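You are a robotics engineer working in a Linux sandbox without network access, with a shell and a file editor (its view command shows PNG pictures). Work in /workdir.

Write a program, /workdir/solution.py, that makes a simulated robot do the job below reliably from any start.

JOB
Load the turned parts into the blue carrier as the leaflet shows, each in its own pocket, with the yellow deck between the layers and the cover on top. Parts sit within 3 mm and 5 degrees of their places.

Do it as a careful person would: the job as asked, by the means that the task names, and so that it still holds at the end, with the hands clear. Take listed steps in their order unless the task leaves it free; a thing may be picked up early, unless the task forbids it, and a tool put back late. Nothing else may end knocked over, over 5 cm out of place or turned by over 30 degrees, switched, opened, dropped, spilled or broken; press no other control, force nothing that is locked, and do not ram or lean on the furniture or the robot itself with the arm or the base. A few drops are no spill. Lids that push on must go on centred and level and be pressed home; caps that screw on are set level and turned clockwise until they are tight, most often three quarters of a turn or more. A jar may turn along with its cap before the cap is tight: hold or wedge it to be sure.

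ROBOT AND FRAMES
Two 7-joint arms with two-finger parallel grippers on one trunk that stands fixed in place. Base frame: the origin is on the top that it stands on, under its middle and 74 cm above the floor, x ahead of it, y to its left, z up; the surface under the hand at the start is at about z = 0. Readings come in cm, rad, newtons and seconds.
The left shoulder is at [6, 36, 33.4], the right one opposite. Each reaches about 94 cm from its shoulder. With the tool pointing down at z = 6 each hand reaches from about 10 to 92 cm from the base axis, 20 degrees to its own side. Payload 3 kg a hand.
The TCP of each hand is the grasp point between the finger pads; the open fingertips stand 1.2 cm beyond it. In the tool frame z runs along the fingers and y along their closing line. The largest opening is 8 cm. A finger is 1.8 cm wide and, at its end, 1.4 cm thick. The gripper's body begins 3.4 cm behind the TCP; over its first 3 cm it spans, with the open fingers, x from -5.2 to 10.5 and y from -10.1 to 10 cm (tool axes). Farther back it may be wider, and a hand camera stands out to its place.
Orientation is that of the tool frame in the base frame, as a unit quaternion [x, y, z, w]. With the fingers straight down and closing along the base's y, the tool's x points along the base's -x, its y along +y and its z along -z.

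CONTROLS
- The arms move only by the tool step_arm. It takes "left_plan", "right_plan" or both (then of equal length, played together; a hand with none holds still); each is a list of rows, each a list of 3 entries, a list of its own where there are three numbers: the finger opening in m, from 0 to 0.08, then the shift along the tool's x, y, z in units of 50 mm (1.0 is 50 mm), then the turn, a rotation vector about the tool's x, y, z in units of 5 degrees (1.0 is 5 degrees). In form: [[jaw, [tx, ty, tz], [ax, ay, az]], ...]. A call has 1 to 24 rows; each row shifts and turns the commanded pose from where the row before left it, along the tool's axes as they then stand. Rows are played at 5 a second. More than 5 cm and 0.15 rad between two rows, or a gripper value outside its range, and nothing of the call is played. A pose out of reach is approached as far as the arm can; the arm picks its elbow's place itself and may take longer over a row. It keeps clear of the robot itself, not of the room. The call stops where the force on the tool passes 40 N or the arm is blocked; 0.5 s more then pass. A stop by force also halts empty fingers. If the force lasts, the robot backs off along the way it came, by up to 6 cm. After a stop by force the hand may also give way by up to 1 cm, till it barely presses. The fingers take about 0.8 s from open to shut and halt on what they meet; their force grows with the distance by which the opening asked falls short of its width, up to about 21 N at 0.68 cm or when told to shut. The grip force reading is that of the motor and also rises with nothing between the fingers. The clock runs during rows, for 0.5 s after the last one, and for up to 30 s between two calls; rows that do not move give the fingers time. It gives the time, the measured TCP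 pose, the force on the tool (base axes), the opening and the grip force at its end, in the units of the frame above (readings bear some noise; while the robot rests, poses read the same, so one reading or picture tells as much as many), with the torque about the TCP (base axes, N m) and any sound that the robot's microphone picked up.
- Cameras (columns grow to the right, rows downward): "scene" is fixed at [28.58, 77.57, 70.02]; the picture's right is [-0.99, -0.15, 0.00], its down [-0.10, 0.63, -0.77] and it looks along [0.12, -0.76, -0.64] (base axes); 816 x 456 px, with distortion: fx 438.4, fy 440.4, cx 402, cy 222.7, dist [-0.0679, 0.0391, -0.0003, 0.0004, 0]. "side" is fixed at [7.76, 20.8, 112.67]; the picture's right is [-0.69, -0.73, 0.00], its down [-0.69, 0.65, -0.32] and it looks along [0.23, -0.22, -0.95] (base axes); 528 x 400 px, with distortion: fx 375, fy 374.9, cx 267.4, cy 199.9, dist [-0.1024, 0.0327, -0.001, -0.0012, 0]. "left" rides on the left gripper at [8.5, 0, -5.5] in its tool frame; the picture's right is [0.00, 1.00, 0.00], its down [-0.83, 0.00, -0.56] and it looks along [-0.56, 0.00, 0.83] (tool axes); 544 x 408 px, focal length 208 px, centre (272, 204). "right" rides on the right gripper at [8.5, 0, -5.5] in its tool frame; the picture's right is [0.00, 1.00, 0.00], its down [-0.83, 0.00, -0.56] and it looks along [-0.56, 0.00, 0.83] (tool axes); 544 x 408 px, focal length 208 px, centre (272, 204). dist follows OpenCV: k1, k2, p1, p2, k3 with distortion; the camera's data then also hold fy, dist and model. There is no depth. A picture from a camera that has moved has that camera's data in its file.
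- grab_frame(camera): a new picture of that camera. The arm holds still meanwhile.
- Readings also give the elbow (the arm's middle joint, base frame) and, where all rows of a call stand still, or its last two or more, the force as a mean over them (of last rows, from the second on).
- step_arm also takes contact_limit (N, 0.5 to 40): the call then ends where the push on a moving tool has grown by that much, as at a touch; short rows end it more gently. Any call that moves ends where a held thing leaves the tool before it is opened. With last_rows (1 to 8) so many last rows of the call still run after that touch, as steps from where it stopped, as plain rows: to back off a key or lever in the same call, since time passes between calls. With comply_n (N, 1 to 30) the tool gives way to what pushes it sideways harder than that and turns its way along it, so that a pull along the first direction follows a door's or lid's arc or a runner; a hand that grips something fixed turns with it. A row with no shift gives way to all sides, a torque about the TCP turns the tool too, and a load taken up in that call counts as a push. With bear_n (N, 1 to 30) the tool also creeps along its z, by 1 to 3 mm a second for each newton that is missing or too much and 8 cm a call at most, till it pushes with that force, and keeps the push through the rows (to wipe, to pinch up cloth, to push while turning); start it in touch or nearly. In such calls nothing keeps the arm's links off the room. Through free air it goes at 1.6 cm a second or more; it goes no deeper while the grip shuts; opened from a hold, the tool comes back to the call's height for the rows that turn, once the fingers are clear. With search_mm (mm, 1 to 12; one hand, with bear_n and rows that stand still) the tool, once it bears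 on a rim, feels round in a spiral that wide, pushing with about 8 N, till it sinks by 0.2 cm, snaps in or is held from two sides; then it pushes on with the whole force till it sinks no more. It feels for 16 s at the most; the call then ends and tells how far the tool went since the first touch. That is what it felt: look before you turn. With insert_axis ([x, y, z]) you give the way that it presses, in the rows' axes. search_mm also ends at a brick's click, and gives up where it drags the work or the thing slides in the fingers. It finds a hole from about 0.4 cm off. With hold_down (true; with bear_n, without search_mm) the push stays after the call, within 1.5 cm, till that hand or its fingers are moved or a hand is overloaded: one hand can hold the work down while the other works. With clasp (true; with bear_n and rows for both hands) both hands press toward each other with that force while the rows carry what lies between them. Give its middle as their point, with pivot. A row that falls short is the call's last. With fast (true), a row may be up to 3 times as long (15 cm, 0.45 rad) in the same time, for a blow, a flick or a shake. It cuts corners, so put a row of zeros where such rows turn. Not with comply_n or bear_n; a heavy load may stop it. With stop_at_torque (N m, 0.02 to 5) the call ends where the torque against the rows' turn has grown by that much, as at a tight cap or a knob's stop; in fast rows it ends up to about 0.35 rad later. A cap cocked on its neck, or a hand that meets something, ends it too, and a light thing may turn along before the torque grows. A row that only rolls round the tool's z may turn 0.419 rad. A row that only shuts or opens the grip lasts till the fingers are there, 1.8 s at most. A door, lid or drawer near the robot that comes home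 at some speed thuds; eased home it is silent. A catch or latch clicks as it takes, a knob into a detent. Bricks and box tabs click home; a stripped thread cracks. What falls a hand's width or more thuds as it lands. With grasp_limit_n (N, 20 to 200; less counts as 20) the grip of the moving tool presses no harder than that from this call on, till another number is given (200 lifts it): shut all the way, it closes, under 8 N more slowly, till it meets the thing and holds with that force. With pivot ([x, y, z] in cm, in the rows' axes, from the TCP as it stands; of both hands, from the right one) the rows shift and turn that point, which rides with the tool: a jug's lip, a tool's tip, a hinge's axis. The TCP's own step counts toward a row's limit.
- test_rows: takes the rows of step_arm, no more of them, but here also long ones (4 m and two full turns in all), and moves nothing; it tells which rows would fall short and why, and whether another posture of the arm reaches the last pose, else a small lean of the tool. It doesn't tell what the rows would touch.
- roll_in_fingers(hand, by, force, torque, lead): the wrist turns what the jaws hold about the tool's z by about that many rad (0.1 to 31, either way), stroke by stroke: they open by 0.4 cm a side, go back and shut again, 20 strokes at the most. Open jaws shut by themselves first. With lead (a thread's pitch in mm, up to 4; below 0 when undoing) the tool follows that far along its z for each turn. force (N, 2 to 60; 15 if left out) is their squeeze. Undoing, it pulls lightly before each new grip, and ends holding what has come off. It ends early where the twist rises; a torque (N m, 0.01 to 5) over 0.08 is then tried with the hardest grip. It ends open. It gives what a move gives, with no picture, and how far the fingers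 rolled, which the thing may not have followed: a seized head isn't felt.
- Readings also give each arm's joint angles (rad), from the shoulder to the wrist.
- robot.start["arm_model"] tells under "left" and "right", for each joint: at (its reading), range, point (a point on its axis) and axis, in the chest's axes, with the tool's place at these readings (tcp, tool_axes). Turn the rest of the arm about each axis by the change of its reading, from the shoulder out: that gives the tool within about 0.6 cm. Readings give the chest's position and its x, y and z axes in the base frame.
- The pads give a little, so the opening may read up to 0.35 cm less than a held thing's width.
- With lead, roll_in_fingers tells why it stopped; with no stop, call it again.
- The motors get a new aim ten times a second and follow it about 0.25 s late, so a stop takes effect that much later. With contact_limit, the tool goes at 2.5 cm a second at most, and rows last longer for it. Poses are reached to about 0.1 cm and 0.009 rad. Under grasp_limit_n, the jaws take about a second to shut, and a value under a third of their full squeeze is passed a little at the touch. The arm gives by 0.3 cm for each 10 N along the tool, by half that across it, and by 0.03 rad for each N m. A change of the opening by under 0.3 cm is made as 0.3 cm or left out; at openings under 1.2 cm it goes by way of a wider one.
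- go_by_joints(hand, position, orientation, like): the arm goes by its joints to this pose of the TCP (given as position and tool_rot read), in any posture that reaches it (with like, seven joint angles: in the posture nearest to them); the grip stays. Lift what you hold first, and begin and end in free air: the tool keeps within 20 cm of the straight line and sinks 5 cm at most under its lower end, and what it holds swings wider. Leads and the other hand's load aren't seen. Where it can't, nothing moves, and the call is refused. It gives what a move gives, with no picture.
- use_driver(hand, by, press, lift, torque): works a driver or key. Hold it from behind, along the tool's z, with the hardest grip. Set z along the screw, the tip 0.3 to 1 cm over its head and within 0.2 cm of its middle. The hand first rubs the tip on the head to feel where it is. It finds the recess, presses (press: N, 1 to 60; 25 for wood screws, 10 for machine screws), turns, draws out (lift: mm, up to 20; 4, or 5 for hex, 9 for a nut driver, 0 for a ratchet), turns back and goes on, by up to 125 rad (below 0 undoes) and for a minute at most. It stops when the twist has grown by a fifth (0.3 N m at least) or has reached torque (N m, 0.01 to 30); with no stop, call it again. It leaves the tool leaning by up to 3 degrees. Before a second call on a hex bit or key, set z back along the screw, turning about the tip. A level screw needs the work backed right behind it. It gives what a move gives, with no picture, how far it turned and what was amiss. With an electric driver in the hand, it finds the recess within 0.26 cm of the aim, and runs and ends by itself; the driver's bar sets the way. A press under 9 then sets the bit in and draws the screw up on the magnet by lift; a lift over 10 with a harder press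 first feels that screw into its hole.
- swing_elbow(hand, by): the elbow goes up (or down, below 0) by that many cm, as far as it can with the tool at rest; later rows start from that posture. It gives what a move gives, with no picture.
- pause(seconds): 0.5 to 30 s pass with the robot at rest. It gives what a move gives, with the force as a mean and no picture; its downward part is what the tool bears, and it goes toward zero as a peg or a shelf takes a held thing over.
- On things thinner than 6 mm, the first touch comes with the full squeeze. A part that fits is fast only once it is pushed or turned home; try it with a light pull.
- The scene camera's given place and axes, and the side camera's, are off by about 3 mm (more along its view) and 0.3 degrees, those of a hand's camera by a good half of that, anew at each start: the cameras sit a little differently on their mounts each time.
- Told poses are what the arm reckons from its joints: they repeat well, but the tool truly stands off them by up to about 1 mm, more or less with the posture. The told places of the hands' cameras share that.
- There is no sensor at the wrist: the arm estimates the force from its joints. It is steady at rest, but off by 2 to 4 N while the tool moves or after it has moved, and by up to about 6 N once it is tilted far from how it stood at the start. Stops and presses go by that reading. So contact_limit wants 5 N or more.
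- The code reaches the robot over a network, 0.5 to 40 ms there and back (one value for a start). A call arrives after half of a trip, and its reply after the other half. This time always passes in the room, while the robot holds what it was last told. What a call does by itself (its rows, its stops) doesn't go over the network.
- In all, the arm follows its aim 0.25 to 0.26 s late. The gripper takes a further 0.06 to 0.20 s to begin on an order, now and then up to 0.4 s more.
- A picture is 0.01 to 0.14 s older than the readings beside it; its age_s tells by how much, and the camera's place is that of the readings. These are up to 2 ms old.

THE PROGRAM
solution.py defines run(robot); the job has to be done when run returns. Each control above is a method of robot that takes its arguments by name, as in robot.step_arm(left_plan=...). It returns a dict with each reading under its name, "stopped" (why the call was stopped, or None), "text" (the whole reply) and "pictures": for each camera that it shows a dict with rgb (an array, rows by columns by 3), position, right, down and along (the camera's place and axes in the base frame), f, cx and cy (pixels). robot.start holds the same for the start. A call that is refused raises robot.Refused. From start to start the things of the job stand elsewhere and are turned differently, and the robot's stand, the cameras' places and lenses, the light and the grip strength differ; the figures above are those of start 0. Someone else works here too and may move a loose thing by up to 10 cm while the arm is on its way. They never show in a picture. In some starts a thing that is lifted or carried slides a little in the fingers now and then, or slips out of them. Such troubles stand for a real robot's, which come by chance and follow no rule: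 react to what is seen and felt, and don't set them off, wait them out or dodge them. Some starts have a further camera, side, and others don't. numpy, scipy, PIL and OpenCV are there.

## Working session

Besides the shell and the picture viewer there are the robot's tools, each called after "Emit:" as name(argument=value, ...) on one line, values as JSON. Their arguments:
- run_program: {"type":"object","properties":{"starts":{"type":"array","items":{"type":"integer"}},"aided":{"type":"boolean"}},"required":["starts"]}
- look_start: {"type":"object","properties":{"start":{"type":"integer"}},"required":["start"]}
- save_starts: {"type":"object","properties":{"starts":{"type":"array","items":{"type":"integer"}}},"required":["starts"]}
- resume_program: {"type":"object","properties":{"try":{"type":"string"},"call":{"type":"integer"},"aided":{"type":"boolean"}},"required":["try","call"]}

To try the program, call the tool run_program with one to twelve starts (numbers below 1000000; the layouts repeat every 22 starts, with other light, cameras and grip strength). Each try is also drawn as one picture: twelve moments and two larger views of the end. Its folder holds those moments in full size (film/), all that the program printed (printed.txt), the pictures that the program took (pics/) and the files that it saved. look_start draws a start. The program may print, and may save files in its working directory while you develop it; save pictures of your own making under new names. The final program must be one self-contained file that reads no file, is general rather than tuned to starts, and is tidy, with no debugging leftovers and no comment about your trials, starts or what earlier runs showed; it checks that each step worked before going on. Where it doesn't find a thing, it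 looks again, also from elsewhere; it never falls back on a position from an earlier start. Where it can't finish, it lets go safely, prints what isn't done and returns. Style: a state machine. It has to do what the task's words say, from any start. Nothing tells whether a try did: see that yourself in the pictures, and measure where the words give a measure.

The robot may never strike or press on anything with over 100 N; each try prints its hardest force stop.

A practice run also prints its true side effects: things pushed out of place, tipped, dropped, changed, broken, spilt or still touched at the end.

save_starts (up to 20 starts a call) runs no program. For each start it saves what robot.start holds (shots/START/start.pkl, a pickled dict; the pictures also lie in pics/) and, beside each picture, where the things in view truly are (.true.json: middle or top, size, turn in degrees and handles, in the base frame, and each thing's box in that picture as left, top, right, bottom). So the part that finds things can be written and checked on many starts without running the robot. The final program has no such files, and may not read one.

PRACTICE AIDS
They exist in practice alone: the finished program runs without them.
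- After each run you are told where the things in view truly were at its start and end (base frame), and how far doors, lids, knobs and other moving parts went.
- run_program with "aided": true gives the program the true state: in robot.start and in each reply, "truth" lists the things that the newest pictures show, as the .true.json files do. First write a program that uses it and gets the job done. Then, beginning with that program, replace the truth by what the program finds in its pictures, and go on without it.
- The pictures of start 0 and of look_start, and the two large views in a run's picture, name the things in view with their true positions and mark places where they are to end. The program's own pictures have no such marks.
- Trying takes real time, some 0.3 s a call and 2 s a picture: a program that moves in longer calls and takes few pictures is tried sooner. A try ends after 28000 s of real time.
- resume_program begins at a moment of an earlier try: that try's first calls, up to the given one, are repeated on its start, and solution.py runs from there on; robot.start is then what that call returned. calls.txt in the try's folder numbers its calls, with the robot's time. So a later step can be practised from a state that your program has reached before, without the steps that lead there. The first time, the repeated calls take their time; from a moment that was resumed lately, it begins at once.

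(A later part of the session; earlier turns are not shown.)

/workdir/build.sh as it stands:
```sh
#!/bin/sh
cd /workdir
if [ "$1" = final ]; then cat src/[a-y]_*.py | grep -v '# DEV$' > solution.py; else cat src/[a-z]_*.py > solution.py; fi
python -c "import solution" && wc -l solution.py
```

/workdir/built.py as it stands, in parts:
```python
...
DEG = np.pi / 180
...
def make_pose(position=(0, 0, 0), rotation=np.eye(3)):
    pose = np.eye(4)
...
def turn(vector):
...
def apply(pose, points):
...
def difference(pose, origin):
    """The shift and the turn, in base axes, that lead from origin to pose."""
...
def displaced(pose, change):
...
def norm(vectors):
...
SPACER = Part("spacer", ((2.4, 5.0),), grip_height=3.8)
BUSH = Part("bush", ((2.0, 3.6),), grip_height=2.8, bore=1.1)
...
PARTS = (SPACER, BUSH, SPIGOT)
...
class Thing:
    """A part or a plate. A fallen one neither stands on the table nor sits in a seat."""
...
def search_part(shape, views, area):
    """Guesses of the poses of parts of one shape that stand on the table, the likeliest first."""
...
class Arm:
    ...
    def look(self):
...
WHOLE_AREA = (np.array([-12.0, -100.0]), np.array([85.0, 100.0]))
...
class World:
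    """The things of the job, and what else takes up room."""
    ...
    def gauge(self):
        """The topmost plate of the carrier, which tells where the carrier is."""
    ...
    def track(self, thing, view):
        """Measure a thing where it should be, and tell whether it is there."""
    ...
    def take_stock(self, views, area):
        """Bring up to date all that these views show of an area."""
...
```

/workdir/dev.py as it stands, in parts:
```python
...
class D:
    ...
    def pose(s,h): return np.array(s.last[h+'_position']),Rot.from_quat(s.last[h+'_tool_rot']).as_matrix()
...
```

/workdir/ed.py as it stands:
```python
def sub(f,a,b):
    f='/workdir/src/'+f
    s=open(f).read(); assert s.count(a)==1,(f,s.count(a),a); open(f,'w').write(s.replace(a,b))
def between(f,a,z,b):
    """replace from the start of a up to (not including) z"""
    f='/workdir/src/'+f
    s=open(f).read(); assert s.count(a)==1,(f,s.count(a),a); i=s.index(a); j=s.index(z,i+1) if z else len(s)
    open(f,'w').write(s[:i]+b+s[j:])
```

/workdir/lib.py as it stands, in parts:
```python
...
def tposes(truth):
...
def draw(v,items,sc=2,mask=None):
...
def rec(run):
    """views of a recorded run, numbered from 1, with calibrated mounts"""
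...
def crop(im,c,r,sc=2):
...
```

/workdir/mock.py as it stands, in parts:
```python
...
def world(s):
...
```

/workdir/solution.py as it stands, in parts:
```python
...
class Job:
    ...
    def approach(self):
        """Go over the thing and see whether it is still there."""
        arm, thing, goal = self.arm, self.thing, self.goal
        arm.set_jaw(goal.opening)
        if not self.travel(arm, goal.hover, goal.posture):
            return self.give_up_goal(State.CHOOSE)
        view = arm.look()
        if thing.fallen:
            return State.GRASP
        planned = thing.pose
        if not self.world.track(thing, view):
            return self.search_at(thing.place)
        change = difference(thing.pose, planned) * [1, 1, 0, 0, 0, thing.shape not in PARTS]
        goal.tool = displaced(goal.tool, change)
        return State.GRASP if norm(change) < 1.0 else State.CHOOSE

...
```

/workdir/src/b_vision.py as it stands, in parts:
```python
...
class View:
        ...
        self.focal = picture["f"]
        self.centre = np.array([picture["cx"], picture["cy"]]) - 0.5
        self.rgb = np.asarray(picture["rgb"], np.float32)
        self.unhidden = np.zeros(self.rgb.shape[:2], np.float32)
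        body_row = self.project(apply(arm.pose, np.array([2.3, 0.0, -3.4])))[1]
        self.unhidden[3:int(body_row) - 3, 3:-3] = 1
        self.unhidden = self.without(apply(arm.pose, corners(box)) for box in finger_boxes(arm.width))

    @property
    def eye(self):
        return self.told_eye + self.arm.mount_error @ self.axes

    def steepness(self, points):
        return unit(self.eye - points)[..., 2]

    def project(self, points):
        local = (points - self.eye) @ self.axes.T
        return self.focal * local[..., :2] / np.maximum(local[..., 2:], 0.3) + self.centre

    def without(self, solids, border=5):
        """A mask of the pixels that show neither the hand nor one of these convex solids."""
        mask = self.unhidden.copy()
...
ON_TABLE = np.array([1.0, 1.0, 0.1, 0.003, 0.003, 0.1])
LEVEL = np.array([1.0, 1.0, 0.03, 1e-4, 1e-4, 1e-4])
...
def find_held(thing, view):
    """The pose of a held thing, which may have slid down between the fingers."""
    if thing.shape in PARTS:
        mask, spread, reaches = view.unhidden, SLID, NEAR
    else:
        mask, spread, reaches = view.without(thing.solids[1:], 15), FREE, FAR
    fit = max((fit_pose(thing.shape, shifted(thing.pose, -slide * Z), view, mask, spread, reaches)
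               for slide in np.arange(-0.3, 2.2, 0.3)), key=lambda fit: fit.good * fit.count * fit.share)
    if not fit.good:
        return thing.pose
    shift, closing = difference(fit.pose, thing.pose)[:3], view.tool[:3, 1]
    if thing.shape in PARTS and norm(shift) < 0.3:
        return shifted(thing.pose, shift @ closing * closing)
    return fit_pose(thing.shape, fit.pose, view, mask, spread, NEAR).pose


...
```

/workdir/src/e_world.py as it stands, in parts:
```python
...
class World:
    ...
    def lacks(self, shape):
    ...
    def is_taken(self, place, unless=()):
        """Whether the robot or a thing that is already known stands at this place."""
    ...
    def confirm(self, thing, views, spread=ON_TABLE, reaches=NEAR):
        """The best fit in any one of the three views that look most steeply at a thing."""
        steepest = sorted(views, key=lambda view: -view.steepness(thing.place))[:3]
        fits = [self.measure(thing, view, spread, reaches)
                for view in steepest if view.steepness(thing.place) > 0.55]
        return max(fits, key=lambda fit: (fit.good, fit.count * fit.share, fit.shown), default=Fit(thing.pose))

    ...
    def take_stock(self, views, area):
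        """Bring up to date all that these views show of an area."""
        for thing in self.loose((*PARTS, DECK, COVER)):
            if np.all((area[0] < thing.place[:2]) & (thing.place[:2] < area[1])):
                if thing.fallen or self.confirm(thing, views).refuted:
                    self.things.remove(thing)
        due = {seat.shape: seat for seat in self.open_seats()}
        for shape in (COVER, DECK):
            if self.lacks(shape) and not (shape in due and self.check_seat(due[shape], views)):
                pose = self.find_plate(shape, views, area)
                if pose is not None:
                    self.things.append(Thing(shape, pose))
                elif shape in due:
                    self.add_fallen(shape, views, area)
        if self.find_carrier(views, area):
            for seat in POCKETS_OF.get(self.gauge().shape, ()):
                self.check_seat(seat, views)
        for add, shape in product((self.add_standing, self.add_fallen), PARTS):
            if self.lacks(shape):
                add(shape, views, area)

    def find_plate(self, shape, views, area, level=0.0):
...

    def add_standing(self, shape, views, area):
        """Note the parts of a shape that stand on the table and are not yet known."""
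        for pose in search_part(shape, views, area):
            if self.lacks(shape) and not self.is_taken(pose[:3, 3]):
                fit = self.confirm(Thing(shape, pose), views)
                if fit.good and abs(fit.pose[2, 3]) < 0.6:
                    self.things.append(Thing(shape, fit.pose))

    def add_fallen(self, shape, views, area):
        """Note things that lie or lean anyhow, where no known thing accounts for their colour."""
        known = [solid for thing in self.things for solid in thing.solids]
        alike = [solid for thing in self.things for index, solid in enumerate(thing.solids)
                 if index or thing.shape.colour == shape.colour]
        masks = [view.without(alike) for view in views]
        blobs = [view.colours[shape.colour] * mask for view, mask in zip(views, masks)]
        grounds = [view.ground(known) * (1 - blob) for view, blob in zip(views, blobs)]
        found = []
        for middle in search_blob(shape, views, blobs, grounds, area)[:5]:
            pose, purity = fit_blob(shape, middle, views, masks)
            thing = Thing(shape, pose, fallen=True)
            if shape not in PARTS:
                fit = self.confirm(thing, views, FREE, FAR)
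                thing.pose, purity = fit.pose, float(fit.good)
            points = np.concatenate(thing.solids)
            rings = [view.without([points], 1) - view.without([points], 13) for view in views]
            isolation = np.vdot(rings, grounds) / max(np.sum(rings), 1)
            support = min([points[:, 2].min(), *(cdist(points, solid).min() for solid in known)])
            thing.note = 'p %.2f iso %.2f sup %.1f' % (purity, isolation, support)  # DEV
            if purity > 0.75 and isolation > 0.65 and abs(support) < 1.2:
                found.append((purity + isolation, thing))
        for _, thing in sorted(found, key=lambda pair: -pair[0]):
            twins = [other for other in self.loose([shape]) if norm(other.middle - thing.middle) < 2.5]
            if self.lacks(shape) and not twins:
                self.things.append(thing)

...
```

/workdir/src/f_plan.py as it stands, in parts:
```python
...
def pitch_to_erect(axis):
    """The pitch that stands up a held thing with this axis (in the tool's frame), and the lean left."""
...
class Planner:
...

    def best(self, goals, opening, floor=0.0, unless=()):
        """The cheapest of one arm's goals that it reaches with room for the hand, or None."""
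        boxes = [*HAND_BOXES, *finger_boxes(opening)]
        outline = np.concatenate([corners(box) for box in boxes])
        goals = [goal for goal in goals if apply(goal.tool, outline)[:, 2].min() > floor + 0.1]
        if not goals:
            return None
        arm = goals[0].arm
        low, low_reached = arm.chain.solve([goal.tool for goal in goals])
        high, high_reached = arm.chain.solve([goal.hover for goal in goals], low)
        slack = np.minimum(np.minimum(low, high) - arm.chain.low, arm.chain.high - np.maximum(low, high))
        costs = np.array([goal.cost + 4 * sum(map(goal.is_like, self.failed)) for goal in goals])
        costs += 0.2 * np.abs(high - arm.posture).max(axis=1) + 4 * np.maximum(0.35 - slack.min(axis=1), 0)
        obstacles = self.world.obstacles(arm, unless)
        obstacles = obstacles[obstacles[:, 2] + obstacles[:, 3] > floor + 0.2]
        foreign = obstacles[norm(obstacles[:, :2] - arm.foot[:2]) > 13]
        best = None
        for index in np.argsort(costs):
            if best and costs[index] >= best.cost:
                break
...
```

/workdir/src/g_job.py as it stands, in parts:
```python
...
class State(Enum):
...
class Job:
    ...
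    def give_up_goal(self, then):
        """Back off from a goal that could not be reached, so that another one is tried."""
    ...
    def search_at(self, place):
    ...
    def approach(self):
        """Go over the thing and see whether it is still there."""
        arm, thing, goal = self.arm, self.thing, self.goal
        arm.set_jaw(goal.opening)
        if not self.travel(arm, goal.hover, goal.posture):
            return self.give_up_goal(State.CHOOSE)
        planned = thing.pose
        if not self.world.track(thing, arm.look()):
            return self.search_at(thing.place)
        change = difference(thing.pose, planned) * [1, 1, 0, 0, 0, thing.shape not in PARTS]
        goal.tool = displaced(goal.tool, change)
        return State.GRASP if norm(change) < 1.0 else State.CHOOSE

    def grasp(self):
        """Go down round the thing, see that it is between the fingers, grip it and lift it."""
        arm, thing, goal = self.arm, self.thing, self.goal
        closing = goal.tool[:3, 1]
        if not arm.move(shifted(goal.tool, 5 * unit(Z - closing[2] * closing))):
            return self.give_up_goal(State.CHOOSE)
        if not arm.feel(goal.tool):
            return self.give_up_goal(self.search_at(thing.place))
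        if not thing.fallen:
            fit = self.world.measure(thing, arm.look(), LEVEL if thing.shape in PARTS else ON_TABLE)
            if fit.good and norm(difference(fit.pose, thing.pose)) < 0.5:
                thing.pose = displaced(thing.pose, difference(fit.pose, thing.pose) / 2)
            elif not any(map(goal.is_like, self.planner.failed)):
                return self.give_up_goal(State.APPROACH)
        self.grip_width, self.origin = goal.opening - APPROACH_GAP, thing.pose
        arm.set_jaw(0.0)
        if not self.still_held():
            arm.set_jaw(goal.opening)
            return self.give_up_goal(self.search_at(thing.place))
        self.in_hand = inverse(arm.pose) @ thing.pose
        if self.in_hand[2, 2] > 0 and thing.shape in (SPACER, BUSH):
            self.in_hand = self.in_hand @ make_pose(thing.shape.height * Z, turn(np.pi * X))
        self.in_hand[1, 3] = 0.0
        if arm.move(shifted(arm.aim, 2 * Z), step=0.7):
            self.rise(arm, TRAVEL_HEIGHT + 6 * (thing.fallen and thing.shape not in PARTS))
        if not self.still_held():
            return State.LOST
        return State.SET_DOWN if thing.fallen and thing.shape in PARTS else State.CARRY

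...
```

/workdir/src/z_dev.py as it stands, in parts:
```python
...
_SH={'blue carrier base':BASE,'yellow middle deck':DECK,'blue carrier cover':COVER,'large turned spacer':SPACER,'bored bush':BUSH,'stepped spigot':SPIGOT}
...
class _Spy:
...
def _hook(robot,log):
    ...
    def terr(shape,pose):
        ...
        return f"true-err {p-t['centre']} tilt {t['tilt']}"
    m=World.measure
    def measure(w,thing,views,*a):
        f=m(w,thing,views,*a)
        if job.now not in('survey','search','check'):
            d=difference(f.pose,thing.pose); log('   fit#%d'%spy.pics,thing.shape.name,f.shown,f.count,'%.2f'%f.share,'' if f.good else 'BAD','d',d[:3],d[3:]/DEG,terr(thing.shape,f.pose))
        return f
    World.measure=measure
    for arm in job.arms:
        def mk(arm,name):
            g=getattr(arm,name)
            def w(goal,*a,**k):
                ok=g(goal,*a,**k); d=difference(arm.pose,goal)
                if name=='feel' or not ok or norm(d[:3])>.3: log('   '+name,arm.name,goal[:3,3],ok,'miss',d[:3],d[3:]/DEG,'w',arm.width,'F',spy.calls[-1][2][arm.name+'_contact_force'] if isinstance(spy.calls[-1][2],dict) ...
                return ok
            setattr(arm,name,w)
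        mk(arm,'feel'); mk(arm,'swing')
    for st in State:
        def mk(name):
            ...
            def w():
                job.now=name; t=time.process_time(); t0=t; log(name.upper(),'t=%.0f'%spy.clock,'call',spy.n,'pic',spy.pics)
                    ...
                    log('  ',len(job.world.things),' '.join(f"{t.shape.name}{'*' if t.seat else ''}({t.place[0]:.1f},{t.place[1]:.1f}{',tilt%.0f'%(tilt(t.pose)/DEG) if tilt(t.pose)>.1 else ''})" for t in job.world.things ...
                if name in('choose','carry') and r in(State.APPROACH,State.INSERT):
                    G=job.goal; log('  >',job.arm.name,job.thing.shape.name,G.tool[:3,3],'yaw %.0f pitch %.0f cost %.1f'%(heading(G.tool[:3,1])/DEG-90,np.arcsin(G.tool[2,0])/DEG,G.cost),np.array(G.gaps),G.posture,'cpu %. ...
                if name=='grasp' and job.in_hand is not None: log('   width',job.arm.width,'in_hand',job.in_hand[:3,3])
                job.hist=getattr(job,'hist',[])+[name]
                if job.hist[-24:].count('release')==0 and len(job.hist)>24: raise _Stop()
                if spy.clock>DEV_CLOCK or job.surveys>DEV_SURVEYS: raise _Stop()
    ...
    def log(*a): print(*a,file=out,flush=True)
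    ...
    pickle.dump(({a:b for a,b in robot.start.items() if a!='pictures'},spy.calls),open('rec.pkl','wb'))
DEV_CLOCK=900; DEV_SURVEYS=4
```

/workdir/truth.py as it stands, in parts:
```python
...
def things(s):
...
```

```bash
cd /workdir && cat an.py srch.py t_stock.py t_miss.py mock.py; du -sh runs; df -h . | tail -1
```

```text
import sys,re,glob
NORMAL={('BEGIN','SURVEY'),('SURVEY','CHOOSE'),('CHOOSE','APPROACH'),('APPROACH','GRASP'),('GRASP','CARRY'),('CARRY','INSERT'),('INSERT','RELEASE'),('RELEASE','CHOOSE'),('CHOOSE','CHECK'),('CHECK','CHOOSE'),('SET_DOWN','CHOOSE'),('CHOOSE','FINISH'),('CARRY','ALIGN'),('ALIGN','INSERT')}
N=int(sys.argv[2]) if len(sys.argv)>2 else 3; K=int(sys.argv[3]) if len(sys.argv)>3 else 3
def sq(l): return re.sub(r' +',' ',l).replace('[ ','[').replace(' ]',']').replace('true-err','te').strip()
for f in sorted(glob.glob(f'/workdir/runs/{sys.argv[1]}*/log.txt')):
    B=[]
    for l in open(f):
        if re.match('[A-Z_]+ t=',l): B.append([l.split()[0],sq(l),[]])
        else: B[-1][2].append(sq(l))
    txt=open(f).read()
    print('==',f.split('/')[3],'inserts',txt.count('INSERT'),'searches',txt.count('bear:'),'setdowns',txt.count('SET_DOWN'),'bad',txt.count('BAD'),'things',[b[2][-1].split()[0] for b in B if b[0]=='SURVEY' and b[2]]); n=0
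    for a,b in zip(B,B[1:]):
        if (a[0],b[0]) not in NORMAL and not (b[0]=='SET_DOWN' and not a[2]):
            n+=1
            if n<=N: print(' ',a[1],'->',b[0],'|',' | '.join(x[:125] for x in [x for x in a[2] if 'as much as was asked' not in x][-K:]))
    if 'Traceback' in txt: print(txt[txt.index('Traceback'):][-500:])
from lib import *
R={}
for f in sorted(glob.glob(f'/workdir/runs/{sys.argv[1]}*/rec.pkl')):
    start,calls=pickle.load(open(f,'rb')); out=[]
    for i,(n,k,c) in enumerate(calls):
        if 'search_mm' not in k: continue
        h='left' if 'left_plan' in k else 'right'; b=calls[i-1][2]
        Rm=Rotation.from_quat(b[h+'_tool_rot']).as_matrix(); d=np.array(c[h+'_position'])-b[h+'_position']; y=Rm[:,1]; x=np.cross(y,-Z)
        name=min([SPACER,BUSH,SPIGOT,DECK,COVER],key=lambda s:abs(s.grip_width-b[h+'_width'])).name
        out.append('%s%s p%.0f %.2f,%.2f,%.1f'%(h[0],name[:3].upper(),np.arcsin(Rm[2,0])/DEG,d@x,d@y,d[2]))
    print(f.split('/')[3][-3:],*out,sep=' | ')
from lib import *
for r in sys.argv[1:]:
    V,arms,calls=rec(r); W=World(arms); t=time.time(); W.take_stock(V[1:9],WHOLE_AREA); W.map_clutter(V[1:9])
    T=tposes({(t['name'],tuple(t['centre'])):t for v in V[1:9] for t in v.truth}.values())
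    e=[min([norm(p[:3,3]-t.place) for s,p in T if s is t.shape],default=0) for t in W.things]
    g=Planner(W).viewpoint(arms[0],W.gauge().place,14*X)
    print(r,len(W.things),'maxerr %.2f'%max(e),'%.1fs'%(time.time()-t),g.tool[:3,3])
from lib import *
ims=[]
for r in sys.argv[1:]:
    V,arms,calls=rec(r); W=World(arms); vs=V[1:9]; W.take_stock(vs,WHOLE_AREA)
    T=tposes({(t['name'],round(t['centre'][0]),round(t['centre'][1])):t for v in V[1:12] for t in v.truth if t['centre'][2]<3}.values())
    G=search_parts(vs,WHOLE_AREA); print(r,len(W.things),'guesses',len(G))
    for s,p in T:
        if not any(t.shape is s and norm(t.place-p[:3,3])<1 for t in W.things):
            print('  missed',s.name,p[:3,3],[(a.name,b[:3,3]) for a,b in G if norm(b[:3,3]-p[:3,3])<3])
            for v in sorted(vs,key=lambda v:-v.steepness(p[:3,3]))[:4]:
                f=W.measure(Thing(s,p),v); print('     steep %.2f'%v.steepness(p[:3,3]),f.shown,f.count,end='')
                ims.append(crop(draw(v,[],3),np.clip(v.project(p[:3,3]+3*Z),-50,500),80,3))
            print()
if ims:
    while len(ims)%8: ims.append(ims[0]*0)
    ims=[i if i.shape==(160,160,3) else np.zeros((160,160,3),np.uint8) for i in ims]
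    cv2.imwrite('/workdir/tmp/a.png',np.vstack([np.hstack(ims[i:i+8]) for i in range(0,len(ims),8)]))
from lib import *
from mont import load
from truth import things
def world(s):
    seed=s; s=s%22
    rb=NS(start=load(s)); job=Job(rb); W=job.world
    T=things(s); W.things=[Thing(a,b) for a,b in tposes(T)]
    if not W.plate(BASE):
        y=[t for t in T if 'ear' in t['name']][0]['centre'][1]-54
        W.things.append(Thing(BASE,make_pose((25.5 if s==8 else 31.5,y,0),turn(-np.pi/2*Z))))
    L=[t for t in T if t['name']=='leaflet'][0]['centre']; E=[t for t in T if t['name'] not in SH and t['name']!='leaflet']; job.extra=[(t['name'],t['centre'],t['size']) for t in E]; E=E[0]['centre'] if E else (66,200)
    cl=[(L[0]-9+z*.6+1.5,L[1]+y,z,1.5) for z in range(3,28,3) for y in np.arange(-20,21,2)]+[(L[0]+12,y,z,1.5) for z in range(3,28,3) for y in range(-90,90,2)]+[(E[0]+x,E[1]+y,z,1.5) for x in range(-7,8,2) for y in range(-6,7,2) for z in(3,6)]
    W.clutter=np.array(cl,float); cy=W.plate(BASE).place[1]
    W.open_table=np.array([(x,y,0) for x in np.arange(0,L[0]-16,1.5) for y in np.arange(cy-70,cy+70,1.5)])
    for a in job.arms: a.pose=a.aim=a.parking; a.posture=a.chain.solve(a.pose)[0][0]
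    rng=np.random.default_rng(seed)
    for th in (W.loose(PARTS) if seed>=22 else []):
        for _ in range(30):
            p=th.place+rng.uniform(3,10)*spin(rng.uniform(0,7))[:3,0]; O=W.obstacles(job.arm,[th]); O=np.r_[O,W.clutter]; O=O[O[:,2]<4]
            if (norm(O[:,:2]-p[:2])-O[:,3]).min()>th.shape.radius+1.5 and p[0]>2: th.pose=make_pose(p); break
    return job
def desc(G): return '%s y%.0f p%.0f c%.1f g%.1f/%.1f'%(G.arm.name[0],wrap(heading(G.tool[:3,1])-np.pi/2)/DEG,np.arcsin(G.tool[2,0])/DEG,G.cost,*G.gaps)
def sim(s,verbose=False):
    job=world(s); W=job.world; job.checked=9; out=[]; worst=9; npit=0; t0=time.time()
    def go(G):
        for o in job.arms: o.pose=o.aim=o.parking; o.posture=o.chain.solve(o.pose)[0][0]
        G.arm.pose=G.arm.aim=G.hover; G.arm.posture=G.posture
    for n in range(24):
        job.checked=9; st=job.choose()
        if st is State.FINISH: break
        if st is not State.APPROACH: out.append('NO GRASP '+str([(t.shape.name,t.place[:2]) for t in W.things if not t.seat and any(q.shape is t.shape for q in W.open_seats())])); break
        G=job.goal; th=job.thing; a=job.arm; go(G); ih=inverse(G.tool)@th.pose; a.width=th.shape.grip_width-.05
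        if min(G.gaps)<.7 or abs(G.tool[2,0])>.45 or verbose or (isinstance(th.shape,Plate) and abs(G.tool[2,0])>.1): out.append(f'{th.shape.name}{th.place[:2].round(0)} {desc(G)}')
        th.pose=G.hover@ih; npit+=abs(G.tool[2,0])>.1
        H=job.planner.seating(a,th,ih)
        if H:
            go(H); th.seat=H.target; W.put(th,W.seat_pose(H.target)); worst=min(worst,*H.gaps)
            if min(H.gaps)<.6 or verbose: out.append(f'  seat {th.shape.name} {H.target.pose[:2,3]} {desc(H)}')
        else:
            H=job.planner.setting_down(a,th,ih,G.tool@ih)
            if not H: out.append('NO SPOT'); break
            go(H); th.pose=H.tool@ih; out.append(f'  down {th.place[:2].round(0)} {desc(H)}'+(' NOSEAT' if abs(G.tool[2,0])<.1 else ''))
    if s>=22 and not verbose: out=[o for o in out if 'NO ' in o]
    print(s,n,'gap %.2f pitched %d %.0fs'%(worst,npit,time.time()-t0),*[e for e in job.extra if 'ear' not in e[0]],*out,sep='\n   ' if verbose else ' | ')
if __name__=='__main__':
    for s in map(int,sys.argv[1:]) if sys.argv[1:] else range(22): sim(s,len(sys.argv)==2)
2.0G	runs
/dev/vda        252G  3.7G   78G   5% /
```

```bash
cd /workdir && python - <<'E'
from ed import *
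sub('g_job.py','''        if self.in_hand[2, 2] > 0 and thing.shape in (SPACER, BUSH):
            self.in_hand = self.in_hand @ make_pose(thing.shape.height * Z, turn(np.pi * X))
''','''        if thing.shape in (SPACER, BUSH):
            other_way_up = self.in_hand @ make_pose(thing.shape.height * Z, turn(np.pi * X))
            self.in_hand = min(self.in_hand, other_way_up, key=lambda pose: pitch_to_erect(pose[:3, 2])[1])
''')
sub('g_job.py','''        if not thing.fallen:
            fit = self.world.measure(thing, arm.look(), LEVEL if thing.shape in PARTS else ON_TABLE)
            if fit.good and norm(difference(fit.pose, thing.pose)) < 0.5:
                thing.pose = displaced(thing.pose, difference(fit.pose, thing.pose) / 2)
            elif not any(map(goal.is_like, self.planner.failed)):
                return self.give_up_goal(State.APPROACH)
''','''        view = arm.look()
        if not thing.fallen and view.steepness(apply(thing.pose, 2 * thing.shape.middle)) > 0.3:
            fit = self.world.measure(thing, view, LEVEL if thing.shape in PARTS else ON_TABLE)
            if fit.good and norm(difference(fit.pose, thing.pose)) < 0.5:
                thing.pose = displaced(thing.pose, difference(fit.pose, thing.pose) / 2)
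            elif not self.planner.failures(goal):
                return self.give_up_goal(State.APPROACH)
''')
sub('g_job.py','''        if not self.world.track(thing, arm.look()):
            return self.search_at(thing.place)
        change =''','''        if not self.world.track(thing, arm.look()) and not (thing.fallen and self.planner.failures(goal)):
            return self.give_up_goal(self.search_at(thing.place))
        change =''')
sub('f_plan.py','''    def best(self, goals''','''    def failures(self, goal):
        return sum(map(goal.is_like, self.failed))

    def best(self, goals''')
sub('f_plan.py','goal.cost + 4 * sum(map(goal.is_like, self.failed))','goal.cost + 4 * self.failures(goal)')
sub('z_dev.py','DEV_CLOCK=900','DEV_CLOCK=1900')
sub('z_dev.py',"job.hist[-24:].count('release')==0 and len(job.hist)>24","job.hist[-45:].count('release')==0 and len(job.hist)>45")
sub('z_dev.py',"if name in('choose','carry') and r in(State.APPROACH,State.INSERT):","if name in('choose','carry') and r in(State.APPROACH,State.ALIGN):")
sub('z_dev.py',"""                job.hist=getattr""","""                if name=='align' and r is State.INSERT and spy.truth:
                    def te(t):
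                        c=[u for u in spy.truth if _SH.get(u['name']) is t.shape]
                        p=apply(t.pose,max(s[:,2].max() for s in t.shape.solids)/2*Z)
                        return min((p-u['centre'] for u in c),key=norm,default=np.full(3,np.nan))
                    y=job.arm.pose[:3,1]; F=np.array([np.cross(y,-Z),y,Z])
                    log('   bias',job.arm.name,job.thing.shape.name,'%.0f'%(np.arcsin(job.arm.pose[2,0])/DEG),*np.round(np.r_[F@te(job.thing),F@te(job.world.gauge())],2))
                job.hist=getattr""")
sub('z_dev.py',"""    for arm in job.arms:
        def mk(arm,name):""","""    global find_held
    fh=find_held
    def find_held(thing,view):
        p=fh(thing,view); d=difference(p,thing.pose); log('   held#%d'%spy.pics,thing.shape.name,'d',d[:3],d[3:]/DEG,terr(thing.shape,p)); return p
    for arm in job.arms:
        def mk(arm,name):""")
E
./build.sh && python t_stock.py 014_start108 014_start114 014_start116 013_start100
```

```text
1775 solution.py
014_start108 14 maxerr 12.30 8.5s [ 43.497 -16.019  22.   ]
014_start114 15 maxerr 0.27 4.1s [49.583 -9.948 22.   ]
014_start116 15 maxerr 0.33 4.0s [43.505  3.805 22.   ]
013_start100 15 maxerr 0.20 3.8s [43.392  3.973 22.   ]
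```

```bash
cd /workdir && grep -m3 -A1 -E "^SURVEY" runs/014_start108/log.txt | cut -c1-500; python - <<'E'
from lib import *
V,arms,calls=rec('014_start108'); W=World(arms); W.take_stock(V[1:9],WHOLE_AREA)
T=tposes({(t['name'],tuple(t['centre'])):t for v in V[1:30] for t in v.truth if t['centre'][2]<3}.values())
for t in W.things: print(t.shape.name,t.place,t.fallen,getattr(t,'note',''),'%.2f'%min([norm(p[:3,3]-t.place) for s,p in T if s is t.shape],default=0))
for s,p in T:
    if not any(t.shape is s and norm(t.place-p[:3,3])<1 for t in W.things): print('missed',s.name,p[:3,3])
E
```

```text
SURVEY t=4 call 4 pic 0
   14 cover(48.8,-28.0) deck(48.8,3.1) carrier(31.5,-10.0) spacer(7.7,19.6) spacer(30.8,10.7) spacer(27.2,37.3) spigot(24.2,-47.9) spacer(31.4,-36.5) spacer(14.8,-6.8) spigot(36.6,19.3) bush(51.6,28.4) bush(16.5,-18.5) bush(21.6,19.4) bush(44.2,-47.2)
--
SURVEY t=281 call 198 pic 39
   15 cover(48.8,-28.0) deck(48.8,3.1) carrier(31.5,-10.1) spacer*(35.5,-2.9) spacer*(27.5,-10.1) spacer*(35.5,-17.3) spigot(24.2,-47.9) spacer*(35.5,-10.1) spacer*(27.5,-17.3) spigot(36.6,19.3) bush(51.6,28.4) bush(16.5,-18.5) bush(21.6,19.4) bush(44.2,-47.2) spacer(10.7,-46.8)
cover [ 48.811 -28.005   0.013] False  0.14
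deck [48.759  3.076  0.026] False  0.09
carrier [ 31.497 -10.019   0.043] False  0.00
spacer [27.23  37.261 -0.004] False  0.18
spacer [ 7.708 19.586 -0.001] False  0.14
spacer [30.798 10.711 -0.001] False  0.01
spacer [ 31.38  -36.468   0.001] False  0.07
spacer [14.833 -6.798  0.003] False  0.03
spacer [21.178 18.355 -0.007] False  12.30
bush [ 16.457 -18.529   0.002] False  0.08
bush [51.625 28.393 -0.001] False  0.07
bush [ 44.193 -47.237   0.002] False  0.12
spigot [ 24.268 -47.892  -0.003] False  0.13
spigot [36.467 19.225  0.005] False  0.14
missed bush [21.5 19.3  0. ]
missed spacer [ 10.7 -46.8   0. ]
missed spacer [15.1  2.1  0. ]
```

```bash
cd /workdir && python - <<'E'
from lib import *
V,arms,calls=rec('014_start108'); W=World(arms); vs=V[1:9]; W.take_stock(vs,WHOLE_AREA)
W.things=W.things[:3]; ims=[]
for sh in PARTS:
    for p in search_part(sh,vs,WHOLE_AREA):
        if norm(p[:3,3]-[21.5,19,0])<3 or norm(p[:3,3]-[10.7,-46.8,0])<3:
            for v in sorted(vs,key=lambda v:-v.steepness(p[:3,3]))[:3]:
                f=W.measure(Thing(sh,p),v); print(sh.name,p[:3,3],'steep %.2f d %.0f'%(v.steepness(p[:3,3]),norm(v.eye-p[:3,3])),f.shown,f.count,f.good,f.pose[:3,3])
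                ims.append(crop(draw(v,[(sh,f.pose)],4),v.project(p[:3,3]+3*Z),100,4))
p=np.array([10.7,-46.8,0])
for v in sorted(vs,key=lambda v:-v.steepness(p))[:3]: ims.append(crop(draw(v,[(SPACER,make_pose(p))],4),np.clip(v.project(p+3*Z),-50,500),100,4)); print(v.project(p+3*Z))
ims=[i if i.shape==(200,200,3) else np.zeros((200,200,3),np.uint8) for i in ims]
while len(ims)%3: ims.append(ims[0]*0)
cv2.imwrite('tmp/a.png',np.vstack([np.hstack(ims[i:i+3]) for i in range(0,len(ims),3)]))
E
```

```text
spacer [ 10.8 -47.2   0. ] steep 0.90 d 47 48 31 False [ 10.705 -46.856   0.004]
spacer [ 10.8 -47.2   0. ] steep 0.74 d 56 0 0 False [ 10.8 -47.2   0. ]
spacer [ 10.8 -47.2   0. ] steep 0.69 d 61 0 0 False [ 10.8 -47.2   0. ]
spacer [21.6 18.6  0. ] steep 0.95 d 44 48 1 False [21.621 18.664  0.   ]
spacer [21.6 18.6  0. ] steep 0.87 d 46 0 0 False [21.6 18.6  0. ]
spacer [21.6 18.6  0. ] steep 0.87 d 48 27 22 True [21.178 18.355 -0.007]
bush [21.6 19.2  0. ] steep 0.95 d 44 48 48 True [21.566 19.37  -0.   ]
bush [21.6 19.2  0. ] steep 0.87 d 46 0 0 False [21.6 19.2  0. ]
bush [21.6 19.2  0. ] steep 0.86 d 48 30 30 True [21.477 19.268  0.002]
[253.085  70.534]
[202.634 -66.363]
[214.459 -60.646]
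```

View /workdir/tmp/a.png

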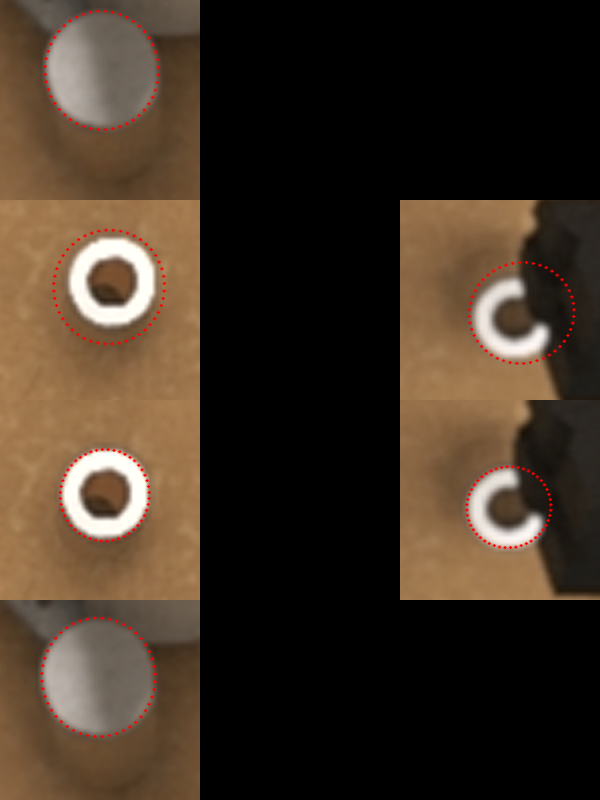

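```bash
cd /workdir && python - <<'E'
from ed import *
between('e_world.py','    def add_standing(','    def add_fallen(','''    def add_standing(self, views, area):
        """Note the parts that stand on the table and are not yet known, as the shapes that fit best."""
        fits = [(self.confirm(Thing(shape, pose), views), shape) for shape in PARTS
                for pose in search_part(shape, views, area) if not self.is_taken(pose[:3, 3])]
        found = [Thing(shape, fit.pose) for fit, shape in sorted(fits, key=lambda pair: -pair[0].merit)
                 if fit.good and abs(fit.pose[2, 3]) < 0.6]
        for rank, part in enumerate(found):
            if self.lacks(part.shape) and all(norm(part.place - better.place) > 3 for better in found[:rank]):
                self.things.append(part)

''')
sub('e_world.py','''        for add, shape in product((self.add_standing, self.add_fallen), PARTS):
            if self.lacks(shape):
                add(shape, views, area)
''','''        if any(map(self.lacks, PARTS)):
            self.add_standing(views, area)
        for shape in filter(self.lacks, PARTS):
            self.add_fallen(shape, views, area)
''')
sub('e_world.py','key=lambda fit: (fit.good, fit.count * fit.share, fit.shown), default','key=lambda fit: (fit.good, fit.merit, fit.shown), default')
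sub('b_vision.py','key=lambda fit: fit.good * fit.count * fit.share)','key=lambda fit: fit.good * fit.merit)')
sub('b_vision.py','''    @property
    def good(self):''','''    @property
    def merit(self):
        return self.count * self.share

    @property
    def good(self):''')
E
./build.sh && python t_stock.py 014_start108 014_start109 014_start110 014_start111 014_start112 014_start113 014_start115 014_start117 014_start118 014_start119
```

```text
1782 solution.py
014_start108 14 maxerr 0.18 9.1s [ 43.497 -16.019  22.   ]
014_start109 15 maxerr 0.16 4.1s [43.389 14.045 22.   ]
014_start110 15 maxerr 0.22 4.0s [ 43.448 -15.84   22.   ]
014_start111 15 maxerr 0.22 4.1s [43.346  3.925 22.   ]
014_start112 15 maxerr 0.15 5.0s [ 37.396 -26.071  22.   ]
014_start113 15 maxerr 0.30 5.6s [ 37.418 -26.109  22.   ]
014_start115 15 maxerr 0.22 5.4s [ 43.592 -16.047  22.   ]
014_start117 15 maxerr 0.18 5.4s [43.401  3.982 22.   ]
014_start118 15 maxerr 0.23 5.5s [ 32.364 -21.08   22.   ]
014_start119 15 maxerr 0.17 5.3s [ 49.551 -19.932  22.   ]
```

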